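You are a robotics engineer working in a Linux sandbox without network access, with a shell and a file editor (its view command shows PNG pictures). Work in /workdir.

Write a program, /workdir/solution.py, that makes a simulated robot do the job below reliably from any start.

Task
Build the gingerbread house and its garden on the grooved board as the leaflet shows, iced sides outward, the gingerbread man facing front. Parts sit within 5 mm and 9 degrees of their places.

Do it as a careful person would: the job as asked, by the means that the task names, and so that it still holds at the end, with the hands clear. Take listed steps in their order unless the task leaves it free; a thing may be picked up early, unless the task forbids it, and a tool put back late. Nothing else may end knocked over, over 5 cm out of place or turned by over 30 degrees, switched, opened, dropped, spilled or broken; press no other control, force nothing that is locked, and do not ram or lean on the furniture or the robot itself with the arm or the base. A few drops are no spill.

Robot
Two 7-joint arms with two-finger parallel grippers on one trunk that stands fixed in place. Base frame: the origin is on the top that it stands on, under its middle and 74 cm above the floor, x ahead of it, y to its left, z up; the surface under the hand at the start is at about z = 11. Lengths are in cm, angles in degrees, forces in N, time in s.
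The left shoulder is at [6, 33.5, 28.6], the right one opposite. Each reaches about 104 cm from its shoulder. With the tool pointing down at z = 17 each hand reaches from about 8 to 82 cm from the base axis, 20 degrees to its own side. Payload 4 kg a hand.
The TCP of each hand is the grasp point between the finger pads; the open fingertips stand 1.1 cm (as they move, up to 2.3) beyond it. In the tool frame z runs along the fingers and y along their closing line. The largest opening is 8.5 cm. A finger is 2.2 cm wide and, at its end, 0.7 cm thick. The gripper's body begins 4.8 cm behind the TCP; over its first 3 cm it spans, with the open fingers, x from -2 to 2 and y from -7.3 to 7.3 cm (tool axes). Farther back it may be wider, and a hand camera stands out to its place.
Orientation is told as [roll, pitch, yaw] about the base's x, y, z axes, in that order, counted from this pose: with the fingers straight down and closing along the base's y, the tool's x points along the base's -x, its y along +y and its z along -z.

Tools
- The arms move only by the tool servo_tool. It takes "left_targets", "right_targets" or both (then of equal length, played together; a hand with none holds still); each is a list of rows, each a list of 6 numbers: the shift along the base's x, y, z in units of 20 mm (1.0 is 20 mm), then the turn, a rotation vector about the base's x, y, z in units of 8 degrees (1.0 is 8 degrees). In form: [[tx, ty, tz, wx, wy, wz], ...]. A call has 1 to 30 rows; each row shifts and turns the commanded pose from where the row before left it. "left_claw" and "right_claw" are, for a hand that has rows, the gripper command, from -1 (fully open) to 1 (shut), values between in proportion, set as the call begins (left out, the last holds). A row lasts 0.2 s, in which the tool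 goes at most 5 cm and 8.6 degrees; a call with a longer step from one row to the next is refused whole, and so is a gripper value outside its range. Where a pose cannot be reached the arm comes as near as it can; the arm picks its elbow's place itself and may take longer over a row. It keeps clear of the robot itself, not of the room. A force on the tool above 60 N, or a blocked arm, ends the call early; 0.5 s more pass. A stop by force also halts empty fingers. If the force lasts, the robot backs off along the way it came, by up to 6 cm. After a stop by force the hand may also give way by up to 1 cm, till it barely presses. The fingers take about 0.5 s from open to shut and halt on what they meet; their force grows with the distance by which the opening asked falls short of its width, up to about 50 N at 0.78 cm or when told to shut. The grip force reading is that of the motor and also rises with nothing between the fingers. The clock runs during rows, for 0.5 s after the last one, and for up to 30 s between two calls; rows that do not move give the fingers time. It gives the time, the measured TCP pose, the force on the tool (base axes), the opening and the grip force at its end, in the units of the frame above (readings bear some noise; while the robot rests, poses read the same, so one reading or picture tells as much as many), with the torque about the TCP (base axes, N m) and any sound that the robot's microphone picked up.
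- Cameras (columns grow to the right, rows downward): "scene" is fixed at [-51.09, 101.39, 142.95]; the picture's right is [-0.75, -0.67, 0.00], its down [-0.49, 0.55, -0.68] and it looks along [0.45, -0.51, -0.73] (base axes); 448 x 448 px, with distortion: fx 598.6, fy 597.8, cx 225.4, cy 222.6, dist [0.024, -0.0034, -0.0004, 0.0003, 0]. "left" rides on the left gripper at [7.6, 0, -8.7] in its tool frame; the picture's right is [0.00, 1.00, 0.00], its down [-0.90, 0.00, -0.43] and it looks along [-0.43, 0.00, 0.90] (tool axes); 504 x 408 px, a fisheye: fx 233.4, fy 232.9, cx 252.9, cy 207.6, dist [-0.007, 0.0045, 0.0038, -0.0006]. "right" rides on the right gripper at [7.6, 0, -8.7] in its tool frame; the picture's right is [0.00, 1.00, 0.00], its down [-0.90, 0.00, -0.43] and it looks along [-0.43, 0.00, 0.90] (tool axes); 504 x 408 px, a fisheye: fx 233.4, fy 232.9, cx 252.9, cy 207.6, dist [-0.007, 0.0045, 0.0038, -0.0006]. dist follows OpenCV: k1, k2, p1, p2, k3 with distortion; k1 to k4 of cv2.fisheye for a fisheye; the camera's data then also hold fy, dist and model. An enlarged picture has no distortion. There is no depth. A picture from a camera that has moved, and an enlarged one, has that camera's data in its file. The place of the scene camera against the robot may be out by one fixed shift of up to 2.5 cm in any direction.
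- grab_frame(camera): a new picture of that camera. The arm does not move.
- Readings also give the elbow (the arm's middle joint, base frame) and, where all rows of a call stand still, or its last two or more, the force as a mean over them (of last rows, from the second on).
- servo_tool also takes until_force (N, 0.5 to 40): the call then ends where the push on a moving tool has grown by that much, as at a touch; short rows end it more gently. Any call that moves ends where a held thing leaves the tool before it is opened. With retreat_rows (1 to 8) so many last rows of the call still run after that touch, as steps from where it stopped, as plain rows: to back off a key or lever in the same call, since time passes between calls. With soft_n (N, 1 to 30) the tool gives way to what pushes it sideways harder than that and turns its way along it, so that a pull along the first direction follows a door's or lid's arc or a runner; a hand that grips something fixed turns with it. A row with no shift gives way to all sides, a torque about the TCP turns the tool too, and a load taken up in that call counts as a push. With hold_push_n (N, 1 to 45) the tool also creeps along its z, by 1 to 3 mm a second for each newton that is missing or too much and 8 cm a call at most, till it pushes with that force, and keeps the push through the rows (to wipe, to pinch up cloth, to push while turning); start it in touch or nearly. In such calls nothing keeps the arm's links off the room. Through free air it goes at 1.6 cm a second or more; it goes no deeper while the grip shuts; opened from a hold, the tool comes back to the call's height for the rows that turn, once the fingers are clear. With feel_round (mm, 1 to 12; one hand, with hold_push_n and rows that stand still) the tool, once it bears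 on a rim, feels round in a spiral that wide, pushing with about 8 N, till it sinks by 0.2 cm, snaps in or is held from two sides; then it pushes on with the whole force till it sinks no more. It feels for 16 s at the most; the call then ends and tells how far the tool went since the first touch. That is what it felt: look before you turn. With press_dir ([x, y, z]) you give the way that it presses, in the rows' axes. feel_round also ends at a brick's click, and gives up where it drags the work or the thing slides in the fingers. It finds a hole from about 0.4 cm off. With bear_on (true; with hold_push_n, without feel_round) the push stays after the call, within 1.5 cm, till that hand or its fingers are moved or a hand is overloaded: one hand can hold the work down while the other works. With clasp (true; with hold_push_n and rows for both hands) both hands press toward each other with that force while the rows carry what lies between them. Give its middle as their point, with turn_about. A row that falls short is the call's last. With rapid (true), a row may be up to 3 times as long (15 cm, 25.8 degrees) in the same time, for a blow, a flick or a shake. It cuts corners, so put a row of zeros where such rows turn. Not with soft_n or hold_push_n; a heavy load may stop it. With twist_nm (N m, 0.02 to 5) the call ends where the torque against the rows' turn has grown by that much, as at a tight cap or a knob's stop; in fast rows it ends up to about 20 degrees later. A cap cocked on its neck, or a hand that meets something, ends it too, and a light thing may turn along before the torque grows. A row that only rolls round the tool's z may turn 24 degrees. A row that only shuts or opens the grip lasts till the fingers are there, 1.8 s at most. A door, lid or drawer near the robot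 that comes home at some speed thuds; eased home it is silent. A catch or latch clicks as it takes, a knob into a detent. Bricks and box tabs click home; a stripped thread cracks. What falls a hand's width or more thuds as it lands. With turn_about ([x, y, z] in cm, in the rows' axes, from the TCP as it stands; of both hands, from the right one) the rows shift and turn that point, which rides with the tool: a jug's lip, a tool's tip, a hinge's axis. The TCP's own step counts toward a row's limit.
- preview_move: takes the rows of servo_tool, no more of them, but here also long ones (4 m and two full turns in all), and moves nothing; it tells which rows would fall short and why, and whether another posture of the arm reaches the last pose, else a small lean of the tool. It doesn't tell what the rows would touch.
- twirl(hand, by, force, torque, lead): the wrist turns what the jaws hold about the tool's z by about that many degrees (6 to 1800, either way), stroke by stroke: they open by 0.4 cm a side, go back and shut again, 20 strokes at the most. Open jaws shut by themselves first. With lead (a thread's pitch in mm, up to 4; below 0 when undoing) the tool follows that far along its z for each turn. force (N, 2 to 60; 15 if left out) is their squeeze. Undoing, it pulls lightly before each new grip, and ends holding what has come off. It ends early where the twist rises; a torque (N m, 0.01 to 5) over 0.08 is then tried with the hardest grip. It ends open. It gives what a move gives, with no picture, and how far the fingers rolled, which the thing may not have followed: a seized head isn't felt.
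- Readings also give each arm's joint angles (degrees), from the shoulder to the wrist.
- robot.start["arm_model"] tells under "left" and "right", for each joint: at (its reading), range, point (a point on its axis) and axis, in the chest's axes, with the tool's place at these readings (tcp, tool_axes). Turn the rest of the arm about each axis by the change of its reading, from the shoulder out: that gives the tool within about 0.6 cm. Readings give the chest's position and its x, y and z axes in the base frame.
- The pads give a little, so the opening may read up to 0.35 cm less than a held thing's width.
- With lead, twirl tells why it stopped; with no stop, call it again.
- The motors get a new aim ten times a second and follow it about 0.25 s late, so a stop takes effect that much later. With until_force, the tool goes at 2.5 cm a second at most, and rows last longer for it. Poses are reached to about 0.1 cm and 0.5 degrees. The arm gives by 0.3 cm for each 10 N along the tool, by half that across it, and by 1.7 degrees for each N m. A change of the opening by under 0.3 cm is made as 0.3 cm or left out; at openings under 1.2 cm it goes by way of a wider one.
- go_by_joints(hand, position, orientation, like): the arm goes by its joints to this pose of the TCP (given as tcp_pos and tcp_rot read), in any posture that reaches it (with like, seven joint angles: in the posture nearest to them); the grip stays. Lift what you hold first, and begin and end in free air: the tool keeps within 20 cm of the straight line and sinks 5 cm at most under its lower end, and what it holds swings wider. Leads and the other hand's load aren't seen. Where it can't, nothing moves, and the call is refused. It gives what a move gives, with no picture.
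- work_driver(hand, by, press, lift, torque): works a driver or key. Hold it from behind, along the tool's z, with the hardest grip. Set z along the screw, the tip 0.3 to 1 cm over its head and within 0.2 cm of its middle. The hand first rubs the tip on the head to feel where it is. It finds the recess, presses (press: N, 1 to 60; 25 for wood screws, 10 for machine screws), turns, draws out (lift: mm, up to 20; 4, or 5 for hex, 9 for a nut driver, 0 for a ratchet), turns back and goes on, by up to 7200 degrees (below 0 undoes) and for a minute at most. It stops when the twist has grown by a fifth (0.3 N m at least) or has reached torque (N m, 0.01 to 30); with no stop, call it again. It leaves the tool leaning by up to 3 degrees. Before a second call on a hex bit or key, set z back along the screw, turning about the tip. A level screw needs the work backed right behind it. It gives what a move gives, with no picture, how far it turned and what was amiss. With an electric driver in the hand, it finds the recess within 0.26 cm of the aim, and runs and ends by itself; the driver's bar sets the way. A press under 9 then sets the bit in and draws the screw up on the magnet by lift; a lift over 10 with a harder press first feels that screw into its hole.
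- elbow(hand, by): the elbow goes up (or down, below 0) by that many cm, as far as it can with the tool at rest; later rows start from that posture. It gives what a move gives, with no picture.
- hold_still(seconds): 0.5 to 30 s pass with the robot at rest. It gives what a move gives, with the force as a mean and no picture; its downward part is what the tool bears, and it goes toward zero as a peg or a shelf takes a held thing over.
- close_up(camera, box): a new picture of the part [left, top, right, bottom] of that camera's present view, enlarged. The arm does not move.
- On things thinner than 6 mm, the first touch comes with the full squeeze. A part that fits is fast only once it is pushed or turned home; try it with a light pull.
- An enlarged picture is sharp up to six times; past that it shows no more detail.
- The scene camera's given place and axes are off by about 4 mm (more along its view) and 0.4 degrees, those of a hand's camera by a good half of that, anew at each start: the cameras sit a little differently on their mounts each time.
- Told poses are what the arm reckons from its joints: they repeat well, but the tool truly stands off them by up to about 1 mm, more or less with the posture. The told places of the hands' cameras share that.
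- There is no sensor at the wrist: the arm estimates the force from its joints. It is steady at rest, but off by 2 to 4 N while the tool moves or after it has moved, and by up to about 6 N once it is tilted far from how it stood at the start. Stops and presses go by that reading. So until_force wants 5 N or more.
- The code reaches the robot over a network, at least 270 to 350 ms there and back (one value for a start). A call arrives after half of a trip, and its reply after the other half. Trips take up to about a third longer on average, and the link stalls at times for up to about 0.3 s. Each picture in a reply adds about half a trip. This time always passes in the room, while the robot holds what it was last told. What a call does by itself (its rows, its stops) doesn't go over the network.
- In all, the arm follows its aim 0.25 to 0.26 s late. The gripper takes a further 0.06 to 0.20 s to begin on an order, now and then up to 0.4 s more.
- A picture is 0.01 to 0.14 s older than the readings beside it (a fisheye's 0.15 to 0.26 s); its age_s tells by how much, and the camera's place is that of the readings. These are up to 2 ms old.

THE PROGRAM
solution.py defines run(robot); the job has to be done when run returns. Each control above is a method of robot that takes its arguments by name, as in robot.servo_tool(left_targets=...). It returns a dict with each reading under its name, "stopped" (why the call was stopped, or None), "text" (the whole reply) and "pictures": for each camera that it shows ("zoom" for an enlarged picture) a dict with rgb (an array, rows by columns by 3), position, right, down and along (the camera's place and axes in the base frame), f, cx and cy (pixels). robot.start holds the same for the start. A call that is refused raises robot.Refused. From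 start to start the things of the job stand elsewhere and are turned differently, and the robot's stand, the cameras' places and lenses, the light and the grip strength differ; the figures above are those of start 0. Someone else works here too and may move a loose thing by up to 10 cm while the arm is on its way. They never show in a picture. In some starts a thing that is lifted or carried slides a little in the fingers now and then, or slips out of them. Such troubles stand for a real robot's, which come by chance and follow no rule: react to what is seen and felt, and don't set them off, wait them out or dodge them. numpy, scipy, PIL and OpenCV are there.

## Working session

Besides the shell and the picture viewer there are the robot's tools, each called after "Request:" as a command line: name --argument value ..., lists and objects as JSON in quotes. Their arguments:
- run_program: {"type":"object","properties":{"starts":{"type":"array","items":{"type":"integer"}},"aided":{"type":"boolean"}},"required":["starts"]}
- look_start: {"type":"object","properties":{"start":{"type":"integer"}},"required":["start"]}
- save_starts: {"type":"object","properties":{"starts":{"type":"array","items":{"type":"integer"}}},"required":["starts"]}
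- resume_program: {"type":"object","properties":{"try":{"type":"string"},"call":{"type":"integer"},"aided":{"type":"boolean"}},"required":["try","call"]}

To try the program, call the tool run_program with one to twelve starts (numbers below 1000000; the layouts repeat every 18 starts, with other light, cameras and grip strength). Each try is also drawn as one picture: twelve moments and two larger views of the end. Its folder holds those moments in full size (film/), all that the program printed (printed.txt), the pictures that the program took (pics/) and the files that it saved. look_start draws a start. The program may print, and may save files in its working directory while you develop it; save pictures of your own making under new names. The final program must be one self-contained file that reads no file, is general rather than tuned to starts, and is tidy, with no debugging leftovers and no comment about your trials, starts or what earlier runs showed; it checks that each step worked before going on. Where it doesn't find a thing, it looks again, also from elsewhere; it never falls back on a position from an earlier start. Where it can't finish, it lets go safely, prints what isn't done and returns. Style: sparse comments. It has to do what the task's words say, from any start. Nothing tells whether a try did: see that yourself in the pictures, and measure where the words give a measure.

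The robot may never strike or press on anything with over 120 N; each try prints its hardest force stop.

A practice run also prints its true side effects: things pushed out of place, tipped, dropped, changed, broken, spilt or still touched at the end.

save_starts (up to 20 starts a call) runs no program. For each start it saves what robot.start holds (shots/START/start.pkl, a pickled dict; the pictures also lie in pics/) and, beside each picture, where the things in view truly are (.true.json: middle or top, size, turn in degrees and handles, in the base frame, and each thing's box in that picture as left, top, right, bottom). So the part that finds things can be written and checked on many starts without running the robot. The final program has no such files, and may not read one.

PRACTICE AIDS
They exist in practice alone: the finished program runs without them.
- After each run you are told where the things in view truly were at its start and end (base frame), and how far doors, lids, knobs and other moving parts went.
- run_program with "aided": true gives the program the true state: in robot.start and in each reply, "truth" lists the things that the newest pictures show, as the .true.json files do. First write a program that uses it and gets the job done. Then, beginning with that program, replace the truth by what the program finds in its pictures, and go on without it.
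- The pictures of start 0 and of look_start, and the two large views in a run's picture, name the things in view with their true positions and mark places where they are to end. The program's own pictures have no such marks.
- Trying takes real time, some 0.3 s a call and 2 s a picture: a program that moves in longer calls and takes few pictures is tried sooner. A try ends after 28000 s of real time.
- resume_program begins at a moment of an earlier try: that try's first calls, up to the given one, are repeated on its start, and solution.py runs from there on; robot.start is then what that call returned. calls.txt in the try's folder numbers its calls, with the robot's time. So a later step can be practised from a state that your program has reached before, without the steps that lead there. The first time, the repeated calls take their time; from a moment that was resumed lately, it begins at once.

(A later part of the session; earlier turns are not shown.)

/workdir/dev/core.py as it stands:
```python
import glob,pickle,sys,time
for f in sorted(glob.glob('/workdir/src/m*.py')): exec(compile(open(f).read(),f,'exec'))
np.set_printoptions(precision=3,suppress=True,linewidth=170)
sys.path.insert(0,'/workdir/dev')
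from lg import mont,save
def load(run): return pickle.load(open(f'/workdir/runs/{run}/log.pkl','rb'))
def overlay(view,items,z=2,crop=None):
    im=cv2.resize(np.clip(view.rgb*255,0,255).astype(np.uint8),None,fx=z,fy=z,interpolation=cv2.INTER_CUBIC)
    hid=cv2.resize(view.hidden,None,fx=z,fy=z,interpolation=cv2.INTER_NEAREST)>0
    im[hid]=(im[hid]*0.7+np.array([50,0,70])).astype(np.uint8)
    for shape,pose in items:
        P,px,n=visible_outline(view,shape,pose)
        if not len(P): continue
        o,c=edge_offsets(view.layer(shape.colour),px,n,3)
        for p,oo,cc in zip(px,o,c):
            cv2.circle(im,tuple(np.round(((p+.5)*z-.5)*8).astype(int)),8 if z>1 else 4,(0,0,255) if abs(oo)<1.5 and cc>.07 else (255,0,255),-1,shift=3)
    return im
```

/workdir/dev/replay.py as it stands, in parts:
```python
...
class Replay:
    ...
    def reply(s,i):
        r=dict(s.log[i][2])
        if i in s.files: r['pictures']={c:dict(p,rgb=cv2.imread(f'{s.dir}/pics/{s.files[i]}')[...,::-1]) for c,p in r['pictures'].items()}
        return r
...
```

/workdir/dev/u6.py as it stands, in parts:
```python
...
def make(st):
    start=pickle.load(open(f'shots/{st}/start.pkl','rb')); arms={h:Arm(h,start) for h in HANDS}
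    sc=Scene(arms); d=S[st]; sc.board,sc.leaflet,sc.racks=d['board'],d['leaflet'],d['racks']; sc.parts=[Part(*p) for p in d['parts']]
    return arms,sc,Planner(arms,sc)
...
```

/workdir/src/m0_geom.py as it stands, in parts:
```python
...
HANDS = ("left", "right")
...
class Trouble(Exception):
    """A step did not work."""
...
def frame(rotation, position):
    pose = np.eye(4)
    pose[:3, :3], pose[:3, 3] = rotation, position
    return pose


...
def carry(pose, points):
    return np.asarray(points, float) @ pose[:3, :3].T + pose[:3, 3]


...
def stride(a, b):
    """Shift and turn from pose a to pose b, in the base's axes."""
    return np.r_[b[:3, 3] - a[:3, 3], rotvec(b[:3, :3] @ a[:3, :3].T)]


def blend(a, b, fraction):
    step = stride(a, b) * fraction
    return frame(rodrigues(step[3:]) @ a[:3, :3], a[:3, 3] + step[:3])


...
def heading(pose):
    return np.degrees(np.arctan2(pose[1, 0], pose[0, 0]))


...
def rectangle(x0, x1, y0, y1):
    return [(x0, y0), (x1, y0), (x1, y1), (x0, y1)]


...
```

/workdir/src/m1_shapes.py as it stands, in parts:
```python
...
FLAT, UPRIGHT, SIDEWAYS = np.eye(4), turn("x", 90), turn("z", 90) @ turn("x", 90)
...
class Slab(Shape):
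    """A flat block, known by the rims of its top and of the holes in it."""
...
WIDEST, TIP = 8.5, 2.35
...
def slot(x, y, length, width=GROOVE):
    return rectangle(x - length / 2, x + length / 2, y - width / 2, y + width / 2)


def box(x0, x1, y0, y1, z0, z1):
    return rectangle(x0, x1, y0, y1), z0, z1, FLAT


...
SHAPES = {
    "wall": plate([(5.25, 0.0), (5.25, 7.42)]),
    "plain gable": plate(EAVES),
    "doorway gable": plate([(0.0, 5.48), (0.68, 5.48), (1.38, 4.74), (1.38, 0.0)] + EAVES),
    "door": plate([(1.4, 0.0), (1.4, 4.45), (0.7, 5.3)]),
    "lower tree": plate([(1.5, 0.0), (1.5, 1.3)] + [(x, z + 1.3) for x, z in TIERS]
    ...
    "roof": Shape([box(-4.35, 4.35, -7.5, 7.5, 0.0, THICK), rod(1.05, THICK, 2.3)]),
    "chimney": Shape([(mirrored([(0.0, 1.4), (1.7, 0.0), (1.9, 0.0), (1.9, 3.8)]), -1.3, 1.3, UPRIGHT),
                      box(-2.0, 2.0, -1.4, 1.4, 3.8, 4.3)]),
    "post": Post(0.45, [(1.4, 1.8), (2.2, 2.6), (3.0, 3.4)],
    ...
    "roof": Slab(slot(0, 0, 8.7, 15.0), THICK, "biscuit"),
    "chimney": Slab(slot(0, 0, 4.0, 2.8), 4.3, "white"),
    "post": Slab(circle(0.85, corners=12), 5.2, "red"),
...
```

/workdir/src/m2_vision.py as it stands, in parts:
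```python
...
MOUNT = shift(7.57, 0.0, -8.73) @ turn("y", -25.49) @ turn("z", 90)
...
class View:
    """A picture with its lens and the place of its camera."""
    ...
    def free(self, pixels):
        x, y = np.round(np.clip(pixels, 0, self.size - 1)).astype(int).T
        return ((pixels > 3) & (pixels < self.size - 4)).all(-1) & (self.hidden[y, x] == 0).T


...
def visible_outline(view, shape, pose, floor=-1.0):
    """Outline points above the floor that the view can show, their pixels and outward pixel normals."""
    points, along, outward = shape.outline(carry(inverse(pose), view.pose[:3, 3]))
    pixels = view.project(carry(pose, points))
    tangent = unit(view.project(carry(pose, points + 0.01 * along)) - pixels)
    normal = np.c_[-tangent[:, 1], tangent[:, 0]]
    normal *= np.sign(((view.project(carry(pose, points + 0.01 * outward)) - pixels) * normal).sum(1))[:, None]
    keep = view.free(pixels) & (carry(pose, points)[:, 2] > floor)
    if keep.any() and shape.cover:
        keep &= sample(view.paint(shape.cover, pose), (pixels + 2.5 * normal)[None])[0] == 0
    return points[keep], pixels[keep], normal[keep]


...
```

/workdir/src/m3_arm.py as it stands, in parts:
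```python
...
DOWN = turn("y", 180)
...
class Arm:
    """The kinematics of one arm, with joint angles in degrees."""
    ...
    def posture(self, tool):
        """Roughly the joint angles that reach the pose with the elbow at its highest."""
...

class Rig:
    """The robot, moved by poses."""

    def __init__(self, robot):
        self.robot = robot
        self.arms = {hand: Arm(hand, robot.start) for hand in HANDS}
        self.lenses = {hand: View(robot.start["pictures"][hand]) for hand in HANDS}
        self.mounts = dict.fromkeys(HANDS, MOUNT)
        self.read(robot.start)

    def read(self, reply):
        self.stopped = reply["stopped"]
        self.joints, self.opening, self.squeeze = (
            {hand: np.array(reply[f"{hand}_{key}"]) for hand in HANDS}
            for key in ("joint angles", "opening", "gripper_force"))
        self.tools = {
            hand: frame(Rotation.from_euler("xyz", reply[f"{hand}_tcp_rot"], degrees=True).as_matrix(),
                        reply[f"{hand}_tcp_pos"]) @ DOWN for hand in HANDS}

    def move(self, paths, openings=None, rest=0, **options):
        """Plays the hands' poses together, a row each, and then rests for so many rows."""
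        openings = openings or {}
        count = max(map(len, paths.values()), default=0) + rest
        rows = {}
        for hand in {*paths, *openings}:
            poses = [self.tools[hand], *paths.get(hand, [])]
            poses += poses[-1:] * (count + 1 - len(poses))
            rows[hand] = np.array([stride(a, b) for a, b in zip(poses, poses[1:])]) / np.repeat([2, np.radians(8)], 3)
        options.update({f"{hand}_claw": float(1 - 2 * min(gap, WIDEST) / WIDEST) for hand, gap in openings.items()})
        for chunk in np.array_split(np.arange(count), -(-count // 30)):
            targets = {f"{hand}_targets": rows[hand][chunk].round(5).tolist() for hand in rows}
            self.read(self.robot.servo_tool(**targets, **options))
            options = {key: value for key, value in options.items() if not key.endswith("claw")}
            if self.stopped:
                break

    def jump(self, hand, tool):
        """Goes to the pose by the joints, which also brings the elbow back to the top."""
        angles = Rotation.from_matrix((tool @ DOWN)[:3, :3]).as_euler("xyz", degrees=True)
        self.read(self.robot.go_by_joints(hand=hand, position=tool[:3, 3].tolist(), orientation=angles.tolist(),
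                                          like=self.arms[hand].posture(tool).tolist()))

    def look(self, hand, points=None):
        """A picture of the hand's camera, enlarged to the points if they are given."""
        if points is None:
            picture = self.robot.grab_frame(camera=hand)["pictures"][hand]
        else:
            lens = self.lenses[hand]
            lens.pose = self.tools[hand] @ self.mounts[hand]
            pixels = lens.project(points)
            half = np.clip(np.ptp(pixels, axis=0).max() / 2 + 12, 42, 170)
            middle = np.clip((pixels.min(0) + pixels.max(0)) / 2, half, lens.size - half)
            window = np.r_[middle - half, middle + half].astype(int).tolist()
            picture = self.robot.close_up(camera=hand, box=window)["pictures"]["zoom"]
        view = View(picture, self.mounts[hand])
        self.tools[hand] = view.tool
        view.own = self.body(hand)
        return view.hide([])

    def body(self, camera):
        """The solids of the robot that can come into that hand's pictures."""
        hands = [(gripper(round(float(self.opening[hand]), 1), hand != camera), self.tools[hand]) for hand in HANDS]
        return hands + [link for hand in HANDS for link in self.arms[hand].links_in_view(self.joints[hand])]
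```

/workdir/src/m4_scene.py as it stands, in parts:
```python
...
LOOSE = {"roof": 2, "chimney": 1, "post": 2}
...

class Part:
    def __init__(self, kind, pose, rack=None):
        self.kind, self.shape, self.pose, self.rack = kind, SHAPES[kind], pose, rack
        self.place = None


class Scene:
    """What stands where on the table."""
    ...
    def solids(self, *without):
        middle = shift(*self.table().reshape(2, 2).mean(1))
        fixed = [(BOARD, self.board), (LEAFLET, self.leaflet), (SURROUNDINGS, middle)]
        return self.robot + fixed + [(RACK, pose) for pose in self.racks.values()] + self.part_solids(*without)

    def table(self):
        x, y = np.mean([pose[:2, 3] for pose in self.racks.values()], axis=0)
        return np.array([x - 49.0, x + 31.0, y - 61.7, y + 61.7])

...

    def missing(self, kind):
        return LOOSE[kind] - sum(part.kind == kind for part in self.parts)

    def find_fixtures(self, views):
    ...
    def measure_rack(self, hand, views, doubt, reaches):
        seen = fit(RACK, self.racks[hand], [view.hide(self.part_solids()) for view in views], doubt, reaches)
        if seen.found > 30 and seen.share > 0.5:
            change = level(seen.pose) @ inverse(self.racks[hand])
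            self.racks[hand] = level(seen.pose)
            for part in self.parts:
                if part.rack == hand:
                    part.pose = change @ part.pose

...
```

```bash
cd /workdir; python3 - <<'E'
import sys; sys.path.insert(0,'dev')
from u6 import *
ims=[]
for st in (6,7,14):
    a=cv2.imread(f'shots/{st}/pics/000_scene.png'); ims.append(cv2.resize(a,(500,500)))
tops=[]
for st in (6,7,14):
    arms,sc,pl=make(st); im=np.full((500,500,3),255,np.uint8); s=3.6
    P=lambda p: np.int32(np.c_[250-p[:,1]*s,330-p[:,0]*s]*8)
    for sh,pose in sc.solids():
        for lo,up,_,_ in sh.prisms: cv2.polylines(im,[cv2.convexHull(P(carry(pose,np.r_[lo,up])))],True,(0,0,0),1,cv2.LINE_AA,3)
    x0,x1,y0,y1=sc.table(); cv2.polylines(im,[P(np.array(rectangle(x0,x1,y0,y1)))],True,(0,160,0),1,8,3)
    tops.append(im[:420]); print(st,sc.board[:2,3],heading(sc.board),[r[:2,3] for r in sc.racks.values()],[(p.kind[:2],p.pose[:2,3].round().tolist()) for p in sc.parts if not p.rack],[a.points[0,:2] for a in arms.values()])
cv2.imwrite('dev/a.png',np.vstack([np.hstack(ims),np.hstack(tops)]))
E
python3 dev/u7.py 1 door; python3 dev/u7.py 6 wall 1
```

```text
6 [25.13  -0.497] -90.2977857733481 [array([33.704, 28.54 ]), array([ 33.448, -26.443])] [('ro', [26.0, -48.0]), ('ro', [11.0, 47.0]), ('ch', [14.0, -41.0]), ('po', [37.0, 24.0]), ('po', [55.0, -36.0])] [array([ 5.98, 32.99]), array([  5.98, -33.01])]
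7 [21.359 -6.049] -88.74425964268802 [array([28.565, 23.519]), array([ 28.487, -31.279])] [('ro', [42.0, -48.0]), ('ro', [33.0, 43.0]), ('ch', [5.0, -42.0]), ('po', [34.0, -25.0]), ('po', [3.0, 7.0])] [array([ 5.99, 33.  ]), array([  5.99, -33.  ])]
14 [21.161 -4.837] -87.95260838401738 [array([28.425, 23.358]), array([ 28.407, -31.46 ])] [('ro', [21.0, 45.0]), ('ro', [20.0, -54.0]), ('ch', [43.0, -40.0]), ('po', [29.0, -42.0]), ('po', [21.0, 13.0])] [array([ 5.977, 33.002]), array([  6.003, -32.998])]
board [33.472 21.935] -91.39325110336453 racks [array([43.424, 48.295]), array([43.542, -6.514])] [array([38.437, 41.485])]
44 options
[38.437 41.485] left [x-0 y0 l0 -0.1lowe ] [x0 y0 l-30 1.1 p-9.0 ] [x-1 y0 l45 -0.5lowe ] [x-0 y0 l15 -0.2lowe ] [x0 y0 l-15 0.5 p-1.6 ] [x1 y0 l-45 1.1 p-9.0 ] [x-1 y0 l60 -1.5post ] [x-0 y0 l30 -0.5lowe ] [x0 y180 l0 -0.1lowe ] [x-0 y180 l-30 -0.5lowe ] [x-1 y180 l-60 -0.4lowe ] [x1 y180 l45 -1.2wall ] [x0 y180 l15 0.5 p-1.6 ] [x-0 y180 l-15 -0.2lowe ] [x-1 y180 l-45 -0.5lowe ] [x1 y180 l60 -0.8BOAR ] [x0 y180 l30 0.4wall p-1.3 ] [x-0 y0 l0 0.2lowe p0.1 ] [x0 y0 l-30 1.2 p-9.0 ] [x-1 y0 l45 -0.3lowe ] [x-0 y0 l15 -0.1lowe ] [x0 y0 l-15 0.7 p-1.2 ] [x1 y0 l-45 1.5 p-9.0 ] [x-1 y0 l60 -1.5post ] [x-0 y0 l30 -0.3lowe ] [x0 y180 l0 0.1lowe p0.1 ] [x-0 y180 l-30 -0.3lowe ] [x-1 y180 l-60 -0.3lowe ] [x1 y180 l45 -1.2wall ] [x0 y180 l15 0.7 p-1.2 ] [x-0 y180 l-15 -0.1lowe ] [x-1 y180 l-45 -0.3lowe ] [x1 y180 l60 -1.2wall ] [x0 y180 l30 0.6 p-1.3 ]
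[38.437 41.485] right [x0 y0 l-30 1.1 p-0.0 ] [x1 y0 l-60 -1.3wall ] [x1 y0 l-45 1.1 p-2.5 ] [x1 y180 l45 -1.2wall ] [x1 y180 l60 -0.8BOAR ] [x0 y180 l30 0.4wall p-0.0 ] [x0 y0 l-30 1.2 p0.0 ] [x1 y0 l-60 -1.3wall ] [x1 y0 l-45 1.5 p-2.5 ] [x1 y180 l45 -1.2wall ] [x1 y180 l60 -1.2wall ] [x0 y180 l30 0.6 p0.0 ]
board [25.13  -0.497] -90.2977857733481 racks [array([33.704, 28.54 ]), array([ 33.448, -26.443])] [array([ 28.43 , -29.615])]
59 options
[ 28.43  -29.615] left [x-0 y0 l0 0.7 p2.0 OK] [x-1 y0 l45 1.9 p0.7 fetchX] [x-0 y0 l15 1.3 p2.0 OK] [x-1 y0 l60 0.3man p-0.3 ] [x-0 y0 l30 1.9 p2.0 OK] [x0 y180 l0 0.7 p2.0 OK] [x-0 y180 l-30 1.9 p2.0 OK] [x-1 y180 l-60 0.2man p-0.3 ] [x-0 y180 l-15 1.3 p2.0 OK] [x-1 y180 l-45 1.9 p0.7 fetchX] [x-3 y0 l0 2.0 p2.0 OK] [x-4 y0 l45 0.0lowe p0.0 ] [x-3 y0 l15 1.6 p2.0 OK] [x-3 y0 l-15 1.8 p2.0 fetchX] [x-4 y0 l60 -0.3lowe ] [x-3 y0 l30 1.0 p2.0 OK] [x-3 y180 l0 2.0 p2.0 OK] [x-3 y180 l-30 1.0 p2.0 OK] [x-3 y180 l15 1.8 p2.0 fetchX] [x-3 y180 l-15 1.6 p2.0 OK] [x-4 y180 l-45 0.0lowe p0.0 ] [x3 y0 l0 0.8 p0.3 OK] [x2 y0 l45 -0.1man ] [x3 y0 l15 0.7 p0.6 OK] [x2 y0 l60 -1.5man ] [x3 y0 l30 0.7 p0.5 OK] [x3 y180 l0 0.8 p0.3 OK] [x3 y180 l-30 0.7 p0.5 OK] [x2 y180 l-60 -0.3man ] [x3 y180 l-15 0.7 p0.6 OK] [x2 y180 l-45 0.7 p0.5 fetchX]
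[ 28.43  -29.615] right [x0 y0 l-30 0.7 p-0.4 ] [x-1 y0 l45 1.9 p0.7 bringX] [x-0 y0 l15 1.3 p2.0 OK] [x-1 y0 l60 0.3man p-0.3 ] [x-0 y0 l30 1.9 p2.0 OK] [x-0 y180 l-30 1.9 p2.0 OK] [x1 y180 l45 0.7 p-0.6 ] [x-0 y180 l-15 1.3 p2.0 OK] [x-1 y180 l-45 1.9 p-9.0 ] [x1 y180 l60 -2.3SURR ] [x0 y180 l30 0.7 p-0.4 ] [x-4 y0 l45 0.0lowe p0.0 ] [x-3 y0 l15 1.6 p2.0 OK] [x-4 y0 l60 -0.3lowe ] [x-3 y0 l30 1.0 p2.0 OK] [x-3 y180 l-30 1.0 p2.0 OK] [x-2 y180 l45 0.1uppe p0.1 ] [x-3 y180 l-15 1.6 p2.0 OK] [x-4 y180 l-45 0.0lowe p-9.0 ] [x-2 y180 l60 -0.4uppe ] [x3 y0 l-30 2.0 p-1.5 ] [x2 y0 l45 -0.1man ] [x3 y0 l15 0.7 p0.6 fetchX] [x2 y0 l60 -1.5man ] [x3 y0 l30 0.7 p0.5 OK] [x3 y180 l-30 0.7 p0.5 OK] [x4 y180 l45 -0.4SURR ] [x3 y180 l-15 0.7 p0.6 OK] [x2 y180 l-45 0.7 p-9.0 ] [x4 y180 l60 -5.0SURR ] [x3 y180 l30 2.0 p-1.5 ]
```

View /workdir/dev/a.png

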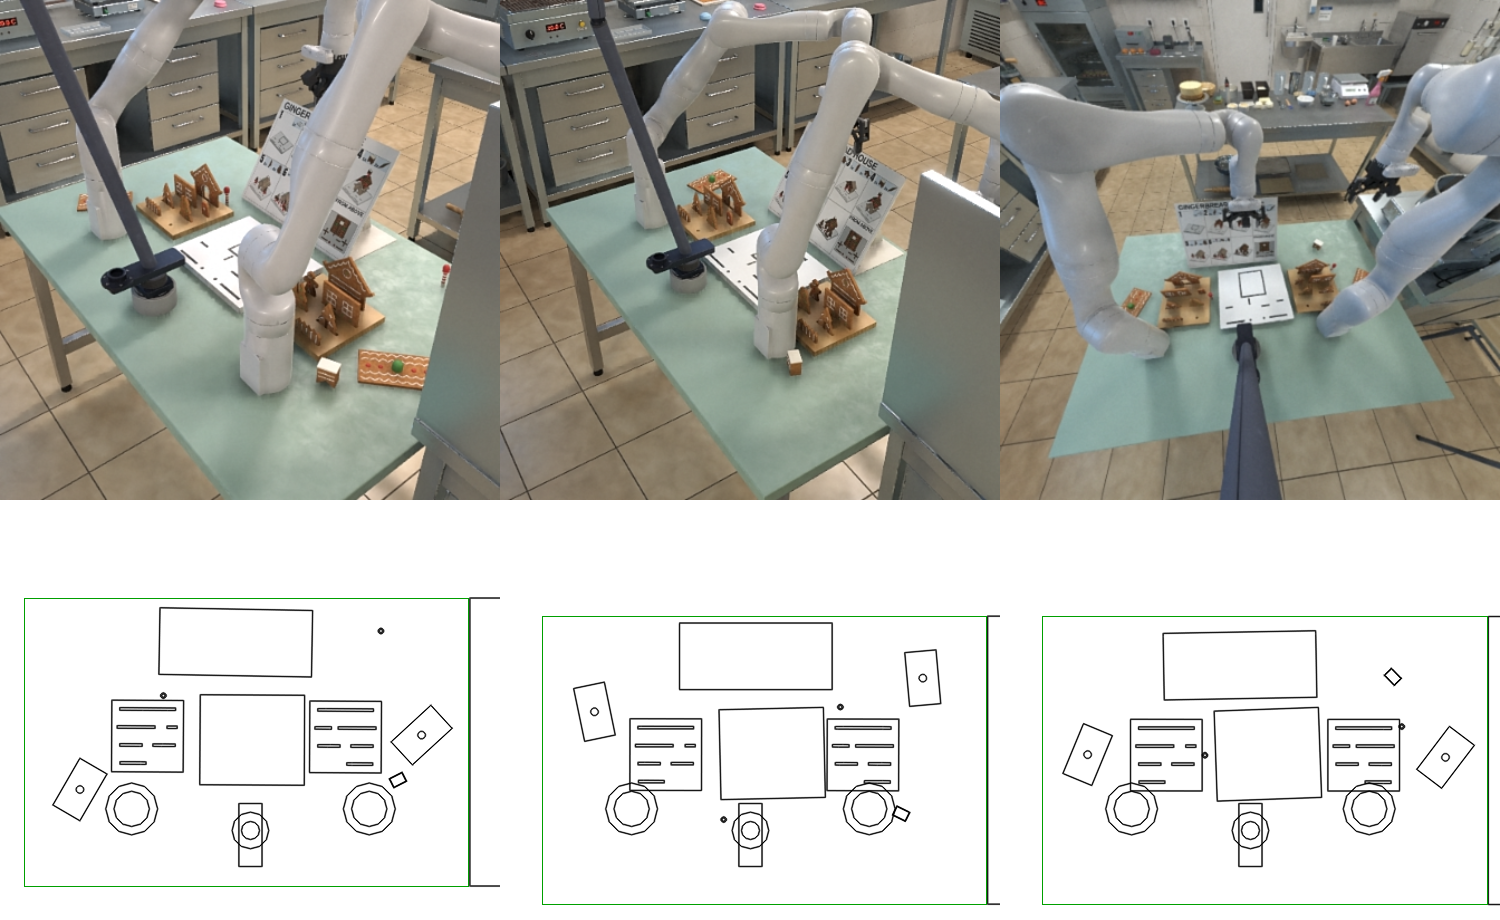

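```bash
cd /workdir; for a in "7 fence" "7 chimney" "7 post" "7 upper\ tree" ; do eval timeout 250 python3 dev/u7.py $a | cut -c1-1500; done
```

```text
board [21.359 -6.049] -88.74425964268802 racks [array([28.565, 23.519]), array([ 28.487, -31.279])] [array([13.571, 27.543]), array([ 13.475, -35.232])]
248 options
[13.571 27.543] left [x1 y180 l45 0.2RACK p-2.5 ] [x1 y180 l60 -1.3RACK ] [x1 y180 l45 0.6 p-2.5 ] [x1 y180 l60 -1.2uppe ] [x-1 y180 l45 0.5RACK p-2.9 ] [x-1 y180 l60 -0.8RACK ] [x2 y180 l45 0.5RACK p-1.9 ] [x2 y180 l60 -2.1uppe ] [x-3 y0 l60 -2.5COLU ] [x-3 y180 l-60 -2.5COLU ] [x-2 y180 l45 0.3COLU p-3.0 ] [x-2 y180 l60 -0.8RACK ] [x3 y180 l45 0.5RACK p-1.4 ] [x3 y180 l60 -2.2uppe ] [x0 y-90 l45 0.7 p0.5 bringX]
[13.571 27.543] right [x-0 y0 l0 -4.0COLU ] [x-0 y0 l15 -3.8COLU ] [x0 y0 l-15 -3.2COLU ] [x1 y180 l45 0.2RACK p-1.0 ] [x0 y180 l15 0.1COLU p0.4 ] [x1 y180 l60 -1.3RACK ] [x-0 y0 l0 -4.0COLU ] [x-0 y0 l15 -3.8COLU ] [x0 y0 l-15 -3.3COLU ] [x1 y180 l45 0.6 p-1.0 ] [x0 y180 l15 0.0COLU p0.6 ] [x1 y180 l60 -1.2uppe ] [x-1 y0 l0 -4.0COLU ] [x-2 y0 l15 -3.9COLU ] [x-1 y0 l-15 -3.8COLU ] [x-1 y180 l45 0.5RACK p-1.2 ] [x-1 y180 l15 -0.7COLU ] [x-1 y180 l60 -0.8RACK ] [x1 y0 l0 -4.0COLU ] [x1 y0 l15 -3.7COLU ] [x2 y0 l-15 -2.4COLU ] [x2 y180 l45 0.5RACK p-1.7 ] [x2 y180 l15 0.6 p-0.2 ] [x2 y180 l60 -2.1uppe ] [x-3 y0 l0 -4.0COLU ] [x-3 y0 l15 -3.9COLU ] [x-2 y0 l-15 -4.1COLU ] [x-2 y180 l45 0.3COLU p-1.7 ] [x-2 y180 l15 -1.7COLU ] [x-2 y180 l60 -0.8RACK ] [x3 y0 l0 -4.0COLU ] [x2 y0 l15 -3.9COLU ] [x3 y0 l-15 -1.7COLU ] [x3 y180 l45 0.5RACK p-1.7 ] [x3 y180 l15 0.6 p0.3 fetchX] [x3 y180 l60 -2.2uppe ] [x-0 y90 l0 -6.1COLU ] [x0 y90 l-30 -0.0COLU ] [x-0 y90 l45 -4.6COLU ] [x-0 y90 l15 -5.4COLU ]
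[ 13.475 -35.232] left [x-1 y0 l45 -2.9COLU ] [x-0 y0 l15 -4.0COLU ] [x-1 y0 l60 -2.3COLU ] [x-0 y0 l30 -4.0COLU ] [x0 y180 l0 -3.9COLU ] [x-0 y180 l-30 -4.1COLU ] [x-0 y180 l-15 -4.1COLU ] [x-1 y180 l-45 -2.9COLU ] [x-1 y0 l45 -2.9COLU ] [x-0 y0 l15 -4.0COLU ] [x-1 y0 l60 -2.3uppe ] [x-0 y0 l30 -4.0COLU ] [x0 y180 l0 -3.9COLU ] [x-0 y180 l-30 -4.2COLU ] [x-0 y180 l-15 -4.1COLU ] [x-1 y180 l-45 -2.9COLU ] [x-2 y0 l45 -2.1COLU ] [x-2 y0 l15 -4.0COLU ] [x-2 y0 l60 -2.2uppe ] [x-1 y180 l0 -4.0COLU ] [x-2 y180 l-15 -4.1COLU ] [x-2 y180 l-45 -2.1COLU ] [x1 y0 l45 -3.7COLU ] [x1 y0 l15 -4.0COLU ] [x1 y0 l60 -2.9COLU ] [x1 y0 l30 -4.0COLU ] [x1 y180 l0 -2.8COLU ] [x1 y180 l-30 -4.2COLU ] [x1 y180 l-15 -4.0COLU ] [x1 y180 l-45 -3.7COLU ] [x-3 y0 l45 -1.5COLU ] [x-3 y0 l15 -3.7COLU ] [x-3 y0 l60 -1.7lowe ] [x-3 y180 l0 -3.9COLU ] [x-3 y180 l-15 -4.1COLU ] [x-3 y180 l-45 -1.5COLU ] [x2 y0 l45 -4.0COLU ] [x2 y0 l15 -4.0COLU ] [x2 y0 l60 -3.5COLU ] [x2 y0 l30 -4.0COLU ]
[ 13.475 -35.232] right [x-1 y0 l60 -2.3COLU ] [x1 y180 l60 -3.0SURR ] [x-1 y0 l60 -2.3uppe ] [x1 y180 l60 -3.0SURR ] [x-2 y0 l60 -2.2uppe ] [x-1 y180 l60 -1.6SURR ] [x1 y0 l60 -2.9COLU ] [x1 y180 l-60 -2.9COLU ] [x2 y180 l45 0.5RACK p-1.7 ] [x2 y180 l60 -4.5SURR ] [x-3 y0 l60 -1.7lowe ] [x-2 y180 l60 -1.4COLU ] [x2 y0 l60 -3.5COLU ] [x2 y180 l-60 -3.5COLU ] [x3 y180 l45 -0.7SURR ] [x3 y180 l60 -5.0SURR ] [x0 y-90 l45 0.7 p-1.9 ]
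board [21.359 -6.049] -88.74425964268802 racks [array([28.565, 23.519]), array([ 28.487, -31.279])] [array([  4.652, -41.861])]
28 options
[  4.652 -41.861] left [x1 y0 l-30 -6.3COLU ] [x0 y0 l-15 -6.1COLU ] [x1 y0 l-45 -5.3COLU ] [x1 y180 l45 -4.6COLU ] [x0 y180 l15 -6.1COLU ] [x1 y180 l30 -6.3COLU ] [x0 y90 l-30 -3.3COLU ] [x0 y90 l-15 -3.4COLU ] [x0 y90 l-45 -2.9COLU ] [x0 y-90 l45 -2.9COLU ] [x0 y-90 l15 -3.4COLU ] [x0 y-90 l30 -3.3COLU ]
[  4.652 -41.861] right [x-1 y0 l45 -2.4SURR ] [x-0 y90 l45 0.0COLU p1.4 ]
board [21.359 -6.049] -88.74425964268802 racks [array([28.565, 23.519]), array([ 28.487, -31.279])] [array([ 34.271, -24.989]), array([3.016, 7.437])]
4055 options
[ 34.271 -24.989] left [x-0 y0 l0 2.0 p1.0 OK] [x-1 y0 l45 -2.6COLU ] [x-0 y0 l15 2.0 p1.0 OK] [x0 y0 l-15 2.0 p1.0 OK] [x-1 y0 l30 2.0 p0.5 fetchX] [x-0 y30 l0 2.0 p1.0 OK] [x1 y30 l-30 1.8 p0.5 OK] [x-1 y30 l45 -3.3COLU ] [x-0 y30 l15 2.0 p1.0 OK] [x0 y30 l-15 1.9 p1.0 OK] [x1 y30 l-45 -1.2LEAF ] [x-1 y30 l30 1.5 p0.5 fetchX] [x-0 y60 l0 2.0 p1.0 OK] [x0 y60 l-30 2.0 p0.5 OK] [x-0 y60 l15 2.0 p1.0 OK] [x0 y60 l-15 2.0 p1.0 OK] [x1 y60 l-45 1.3 p0.5 bringX] [x-0 y90 l0 2.0 p1.0 OK] [x0 y90 l-30 1.7 p0.5 OK] [x0 y90 l-15 2.0 p1.0 OK] [x0 y90 l-45 0.7 p0.5 bringX] [x0 y120 l0 2.0 p1.0 OK] [x-0 y120 l-15 2.0 p1.0 OK] [x0 y150 l0 2.0 p1.0 OK] [x-1 y150 l-30 2.0 p0.5 OK] [x0 y150 l15 2.0 p1.0 fetchX] [x-0 y150 l-15 2.0 p1.0 OK] [x-1 y150 l-45 2.0 p0.5 bringX] [x0 y180 l0 2.0 p1.0 OK] [x-1 y180 l-30 2.0 p0.5 fetchX] [x0 y180 l15 0.8 p1.0 OK] [x-0 y180 l-15 2.0 p1.0 OK] [x-1 y180 l-45 -2.6COLU ] [x0 y-150 l0 2.0 p1.0 OK] [x-1 y-150 l-30 1.5 p0.5 fetchX] [x1 y-150 l45 -5.0LEAF ] [x0 y-150 l15 1.3 p1.0 OK] [x-0 y-150 l-15 2.0 p1.0 OK] [x-1 y-150 l-45 -3.3COLU ] [x1 y-150 l30 -1.6LEAF ]
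[ 34.271 -24.989] right [x-0 y0 l0 2.0 p1.0 OK] [x0 y0 l-15 2.0 p0.5 OK] [x-0 y30 l0 2.0 p1.0 OK] [x-0 y60 l0 2.0 p1.0 OK] [x0 y60 l-30 2.0 p-0.3 ] [x0 y60 l-15 2.0 p0.5 OK] [x1 y60 l-45 1.3 p-0.4 ] [x-0 y90 l0 2.0 p1.0 OK] [x0 y90 l-30 1.7 p-0.3 ] [x-0 y90 l45 1.6 p-0.4 ] [x-0 y90 l15 2.0 p1.0 OK] [x0 y90 l-15 2.0 p0.5 OK] [x0 y90 l-45 0.7 p-0.4 ] [x-0 y90 l30 1.8 p-0.4 ] [x0 y120 l0 2.0 p1.0 OK] [x-0 y120 l-30 1.8 p-0.3 ] [x1 y120 l45 1.8 p-0.4 ] [x0 y120 l15 2.0 p1.0 OK] [x-0 y120 l-15 2.0 p0.5 OK] [x-1 y120 l-45 0.6 p-0.4 ] [x0 y120 l30 2.0 p-0.4 ] [x0 y150 l0 2.0 p1.0 OK] [x1 y150 l45 1.0 p-0.4 ] [x0 y150 l15 2.0 p1.0 OK] [x-0 y150 l-15 2.0 p0.5 fetchX] [x1 y150 l30 2.0 p-0.4 ] [x0 y180 l0 2.0 p1.0 OK] [x1 y180 l45 -2.3LEAF ] [x0 y180 l15 0.8 p1.0 OK] [x1 y180 l30 -0.5LEAF ] [x0 y-150 l0 2.0 p1.0 OK] [x1 y-150 l45 -5.0LEAF ] [x0 y-150 l15 1.3 p1.0 OK] [x1 y-150 l30 -1.6LEAF ] [x0 y-120 l0 2.0 p1.0 OK] [x1 y-120 l45 -0.7LEAF ] [x0 y-120 l15 2.0 p1.0 OK] [x0 y-120 l30 2.0 p-0.4 ] [x0 y-90 l0 2.0 p1.0 OK] [x-0 y-90 l-30 1.8 p-0.3 ]
[3.016 7.437] left [x-0 y0 l0 -1.6MAST ] [x1 y0 l-30 -1.6MAST ] [x-0 y0 l15 -1.9MAST ] [x0 y0 l-15 -1.7MAST ] [x-1 y0 l30 -2.1MAST ] [x-0 y30 l0 -2.1MAST ] [x-1 y30 l45 -3.2MAST ] [x-0 y30 l15 -2.5MAST ] [x-1 y30 l30 -3.2MAST ] [x-0 y60 l0 -2.4MAST ] [x-1 y60 l45 -3.3MAST ] [x-0 y60 l15 -3.8MAST ] [x-0 y60 l30 -3.8MAST ] [x-0 y90 l0 -2.3MAST ] [x-0 y90 l45 -3.1MAST ] [x-0 y90 l15 -3.5MAST ] [x-0 y90 l30 -3.4MAST ] [x0 y120 l0 -0.8MAST ] [x1 y120 l45 -3.2MAST ] [x0 y120 l15 -2.3MAST ] [x0 y120 l30 -3.0MAST ] [x0 y150 l0 -1.7MAST ] [x1 y150 l45 -2.8MAST ] [x0 y150 l15 -2.5MAST ] [x1 y150 l30 -3.2MAST ] [x0 y180 l0 -1.6MAST ] [x-1 y180 l-30 -2.1MAST ] [x1 y180 l45 -1.7MAST ] [x0 y180 l15 -1.7MAST ] [x-0 y180 l-15 -1.9MAST ] [x1 y180 l30 -1.6MAST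 ] [x0 y-150 l0 -1.7MAST ] [x-1 y-150 l-30 -3.2MAST ] [x-0 y-150 l-15 -2.5MAST ] [x-1 y-150 l-45 -3.2MAST ] [x0 y-120 l0 -0.4MAST ] [x-0 y-120 l-15 -3.8MAST ] [x-0 y-60 l0 -0.5MAST ] [x0 y-60 l-30 -3.0MAST ] [x0 y-60 l-15 -2.3MAST ]
[3.016 7.437] right [x-0 y0 l0 -1.6MAST ] [x1 y0 l-30 -1.6MAST ] [x-1 y0 l45 -2.6MAST ] [x-0 y0 l15 -1.9MAST ] [x0 y0 l-15 -1.7MAST ] [x1 y0 l-45 -1.7MAST ] [x-1 y0 l30 -2.1MAST ] [x-0 y30 l0 -2.1MAST ] [x1 y30 l-30 -0.1MAST ] [x-1 y30 l45 -3.2MAST ] [x-0 y30 l15 -2.5MAST ] [x0 y30 l-15 -1.1MAST ] [x1 y30 l-45 0.5 p-0.4 ] [x-1 y30 l30 -3.2MAST ] [x-0 y60 l0 -2.4MAST ] [x0 y60 l-30 0.7 p-0.3 ] [x-0 y60 l15 -3.8MAST ] [x0 y60 l-15 -1.5MAST ] [x1 y60 l-45 -1.0COLU ] [x-0 y60 l30 -3.8MAST ] [x0 y120 l0 -0.8MAST ] [x-0 y120 l-30 0.4MAST p-0.3 ] [x0 y120 l15 -2.3MAST ] [x-0 y120 l-15 -0.5MAST ] [x-1 y120 l-45 0.5MAST p-0.4 ] [x0 y120 l30 -3.0MAST ] [x0 y150 l0 -1.7MAST ] [x-1 y150 l-30 -0.2MAST ] [x1 y150 l45 -2.8MAST ] [x0 y150 l15 -2.5MAST ] [x-0 y150 l-15 -1.1MAST ] [x-1 y150 l-45 0.0MAST p-0.4 ] [x1 y150 l30 -3.2MAST ] [x0 y180 l0 -1.6MAST ] [x-1 y180 l-30 -2.1MAST ] [x1 y180 l45 -1.7MAST ] [x0 y180 l15 -1.7MAST ] [x-0 y180 l-15 -1.9MAST ] [x-1 y180 l-45 -2.6MAST ] [x1 y180 l30 -1.6MAST ]
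board [21.359 -6.049] -88.74425964268802 racks [array([28.565, 23.519]), array([ 28.487, -31.279])] [array([18.572, 28.135]), array([ 18.473, -35.848])]
84 options
[18.572 28.135] left [x1 y180 l45 2.0 p-0.0 ] [x1 y180 l60 1.8 p0.2 OK]
[18.572 28.135] right [x-0 y0 l0 -0.5COLU ] [x0 y0 l-30 1.7 p-0.0 ] [x-0 y0 l15 -1.0COLU ] [x0 y0 l-15 0.8 p0.2 fetchX] [x1 y0 l-45 2.0 p-0.0 ] [x0 y180 l0 -0.5COLU ] [x1 y180 l45 2.0 p-0.0 ] [x0 y180 l15 1.1 p0.2 OK] [x-0 y180 l-15 -1.0COLU ] [x1 y180 l60 1.8 p0.2 fetchX] [x0 y180 l30 2.0 p-0.0 ]
[ 18.473 -35.848] left [x-0 y0 l0 -1.1COLU ] [x-1 y0 l45 1.0 p-0.0 ] [x-0 y0 l15 -1.1COLU ] [x-1 y0 l60 -0.1lowe ] [x-0 y0 l30 -0.7COLU ] [x0 y180 l0 -1.1COLU ] [x-0 y180 l-30 -0.7COLU ] [x-0 y180 l-15 -1.1COLU ] [x-1 y180 l-45 1.0 p-0.0 ]
[ 18.473 -35.848] right [x-1 y0 l60 -0.1lowe ] [x1 y180 l45 1.3 p-0.0 ] [x1 y180 l60 -3.6SURR ]
```

```bash
cd /workdir; python3 - <<'E'
import re
def sub(path, old, new, count=1):
    s=open(path).read(); assert old in s, (path, old[:60]); open(path,'w').write(s.replace(old,new,count))

# ---- shapes
sub('src/m1_shapes.py','''(1.9, 0.0), (1.9, 3.8)]), -1.3, 1.3, UPRIGHT),
                      box(-2.0, 2.0, -1.4, 1.4, 3.8, 4.3)]),''','''(1.9, 0.0), (1.9, 4.05)]), -1.3, 1.3, UPRIGHT),
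                      box(-2.0, 2.0, -1.4, 1.4, 4.05, 4.5)]),''')
sub('src/m1_shapes.py','Slab(slot(0, 0, 4.0, 2.8), 4.3, "white")','Slab(slot(0, 0, 4.0, 2.8), 4.5, "white")')

# ---- vision: the floor is in the shape's frame
sub('src/m2_vision.py','''    """Outline points above the floor that the view can show, their pixels and outward pixel normals."""''',
'''    """Outline points above the floor, in the shape's frame, that the view can show, with pixels and normals."""''')
sub('src/m2_vision.py','keep = view.free(pixels) & (carry(pose, points)[:, 2] > floor)','keep = view.free(pixels) & (points[:, 2] > floor)')

# ---- rig
s=open('src/m3_arm.py').read(); a=s.index('class Rig:'); b=s.index('    def look(self')
s=s[:a]+'''class Rig:
    """The robot, moved by poses. aims holds the poses that the hands were last told."""

    def __init__(self, robot):
        self.robot = robot
        self.arms = {hand: Arm(hand, robot.start) for hand in HANDS}
        self.lenses = {hand: View(robot.start["pictures"][hand]) for hand in HANDS}
        self.mounts = dict.fromkeys(HANDS, MOUNT)
        self.read(robot.start)
        self.aims = dict(self.tools)

    def read(self, reply):
        self.stopped = reply["stopped"]
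        self.joints, self.opening, self.squeeze, self.force = (
            {hand: np.array(reply[f"{hand}_{key}"]) for hand in HANDS}
            for key in ("joint angles", "opening", "gripper_force", "wrist_force"))
        self.tools = {
            hand: frame(Rotation.from_euler("xyz", reply[f"{hand}_tcp_rot"], degrees=True).as_matrix(),
                        reply[f"{hand}_tcp_pos"]) @ DOWN for hand in HANDS}

    def call(self, control, **arguments):
        try:
            self.read(getattr(self.robot, control)(**arguments))
        except self.robot.Refused as refusal:
            raise Trouble(f"a move was refused: {refusal}") from refusal

    def at(self, hand, goal):
        step = stride(self.tools[hand], goal)
        return np.linalg.norm(step[:3]) < 0.5 and np.degrees(np.linalg.norm(step[3:])) < 2.0

    def move(self, paths, openings=None, rest=0, **options):
        """Plays the hands' poses together, a row each, and then rests for so many rows."""
        openings = openings or {}
        count = max(map(len, paths.values()), default=0) + rest
        rows = {}
        for hand in {*paths, *openings}:
            poses = [self.aims[hand], *paths.get(hand, [])]
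            poses += poses[-1:] * (count + 1 - len(poses))
            rows[hand] = np.array([stride(a, b) for a, b in zip(poses, poses[1:])]) / np.repeat([2, np.radians(8)], 3)
        options.update({f"{hand}_claw": float(1 - 2 * min(gap, WIDEST) / WIDEST) for hand, gap in openings.items()})
        for chunk in np.array_split(np.arange(count), -(-count // 30)):
            self.call("servo_tool", **{f"{hand}_targets": rows[hand][chunk].round(5).tolist() for hand in rows},
                      **options)
            options = {key: value for key, value in options.items() if not key.endswith("claw")}
            if self.stopped:
                self.aims.update({hand: self.tools[hand] for hand in rows})
                return
        for hand, path in paths.items():
            if path:
                self.aims[hand] = blend(path[-1], self.tools[hand], 0.2 if self.at(hand, path[-1]) else 1.0)

    def jump(self, hand, tool):
        """Goes to the pose by the joints, which also brings the elbow back to the top."""
        angles = Rotation.from_matrix((tool @ DOWN)[:3, :3]).as_euler("xyz", degrees=True)
        self.call("go_by_joints", hand=hand, position=tool[:3, 3].tolist(), orientation=angles.tolist(),
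                  like=self.arms[hand].posture(tool).tolist())
        self.aims[hand] = self.tools[hand]

'''+s[b:]
open('src/m3_arm.py','w').write(s)

# ---- scene
sub('src/m4_scene.py','''class Part:
    def __init__(self, kind, pose, rack=None):
        self.kind, self.shape, self.pose, self.rack = kind, SHAPES[kind], pose, rack
        self.place = None
''','''class Part:
    """home is the table, a hand's name for the rack on that side, or the board; place is set once it is built in."""

    def __init__(self, kind, pose, home="table"):
        self.kind, self.shape, self.pose, self.home = kind, SHAPES[kind], pose, home
        self.place = None
''')
sub('src/m4_scene.py','''    def missing(self, kind):
        return LOOSE[kind] - sum(part.kind == kind for part in self.parts)
''','''    def missing(self, kind):
        return LOOSE.get(kind, 0) - sum(part.kind == kind for part in self.parts)
''')
sub('src/m4_scene.py','if part.rack == hand:','if part.home == hand:')
E
grep -n "rack" src/m5_plan.py dev/wrap.py dev/u6.py dev/u7.py | head; python3 - <<'E'
import pickle
d=pickle.load(open('/workdir/runs/013_start11/log.pkl','rb'))
r=d['log'][118][2]; print([k for k in r if not k.startswith(('left','right'))], r.get('heard'))
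print(pickle.load(open('/workdir/dev/scenes.pkl','rb'))[0]['parts'][-1])
import collections
c=collections.Counter()
for s in (0,2,3,5,8,10,11,16):
    for n,k,r in pickle.load(open(f'/workdir/runs/013_start{s}/log.pkl','rb'))['log']:
        if 'text' in r:
            for l in r['text'].split('\n'):
                if not l.startswith(('left_','right_','time_s','chest','left joints','right joints')): c[l[:110] if not l[:1].isdigit() else '']+=1
for l,n in c.most_common(14): print(n,l)
E
```

```text
dev/wrap.py:50:    _snaps.append(dict(call=len(_log), board=sc.board, leaflet=sc.leaflet, racks=dict(sc.racks), mounts=s.rig.mounts, kind=kind,
dev/wrap.py:51:        parts=[(p.kind, p.pose, p.rack, None if p.place is None else [x is p.place for x in PLACES[p.kind]].index(True)) for p in sc.parts]))
dev/u6.py:5:    sc=Scene(arms); d=S[st]; sc.board,sc.leaflet,sc.racks=d['board'],d['leaflet'],d['racks']; sc.parts=[Part(*p) for p in d['parts']]
dev/u6.py:24:            p.part.pose,p.part.place,p.part.rack=p.target,p.place,None
dev/u7.py:8:            ps=sc.waiting(k); t=sc.board@place.poses[0]; p=min(ps,key=lambda p:np.linalg.norm(p.pose[:3,3]-t[:3,3])); p.pose,p.place,p.rack=t,place,None
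dev/u7.py:17:    print('board',sc.board[:2,3],heading(sc.board),'racks',[r[:2,3] for r in sc.racks.values()],[p.pose[:2,3] for p in sc.waiting(kind)])
['stopped', 'text', 'time_s', 'chest position', 'chest axes', 'heard', 'truth', 'pictures'] crash
('post', array([[ 9.99999997e-01, -7.13606546e-05,  0.00000000e+00,
         1.49736244e+01],
       [ 7.13606546e-05,  9.99999997e-01,  0.00000000e+00,
         2.32729573e+01],
       [ 0.00000000e+00,  0.00000000e+00,  1.00000000e+00,
         0.00000000e+00],
       [ 0.00000000e+00,  0.00000000e+00,  0.00000000e+00,
         1.00000000e+00]]), None)
713 
506 taken
6 stopped in row 5 (left hand): the force on the tool changed by as much as was asked; the commanded pose now li
3 stopped in row 5 (right hand): the force on the tool changed by as much as was asked; the commanded pose now l
2 stopped in row 4 (right hand): the force on the tool changed by as much as was asked; the commanded pose now l
2 heard: crash
2 stopped in row 2 (right hand): the held thing left the tool; the commanded pose is now the measured one
2 stopped in row 6 (right hand): the force on the tool changed by as much as was asked; the commanded pose now l
2 stopped in row 4 (left hand): the force on the tool changed by as much as was asked; the commanded pose now li
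1 stopped in row 15 (left hand): the force on the tool changed by as much as was asked; the commanded pose now l
1 stopped in row 6 (left hand): the force on the tool changed by as much as was asked; the commanded pose now li
```

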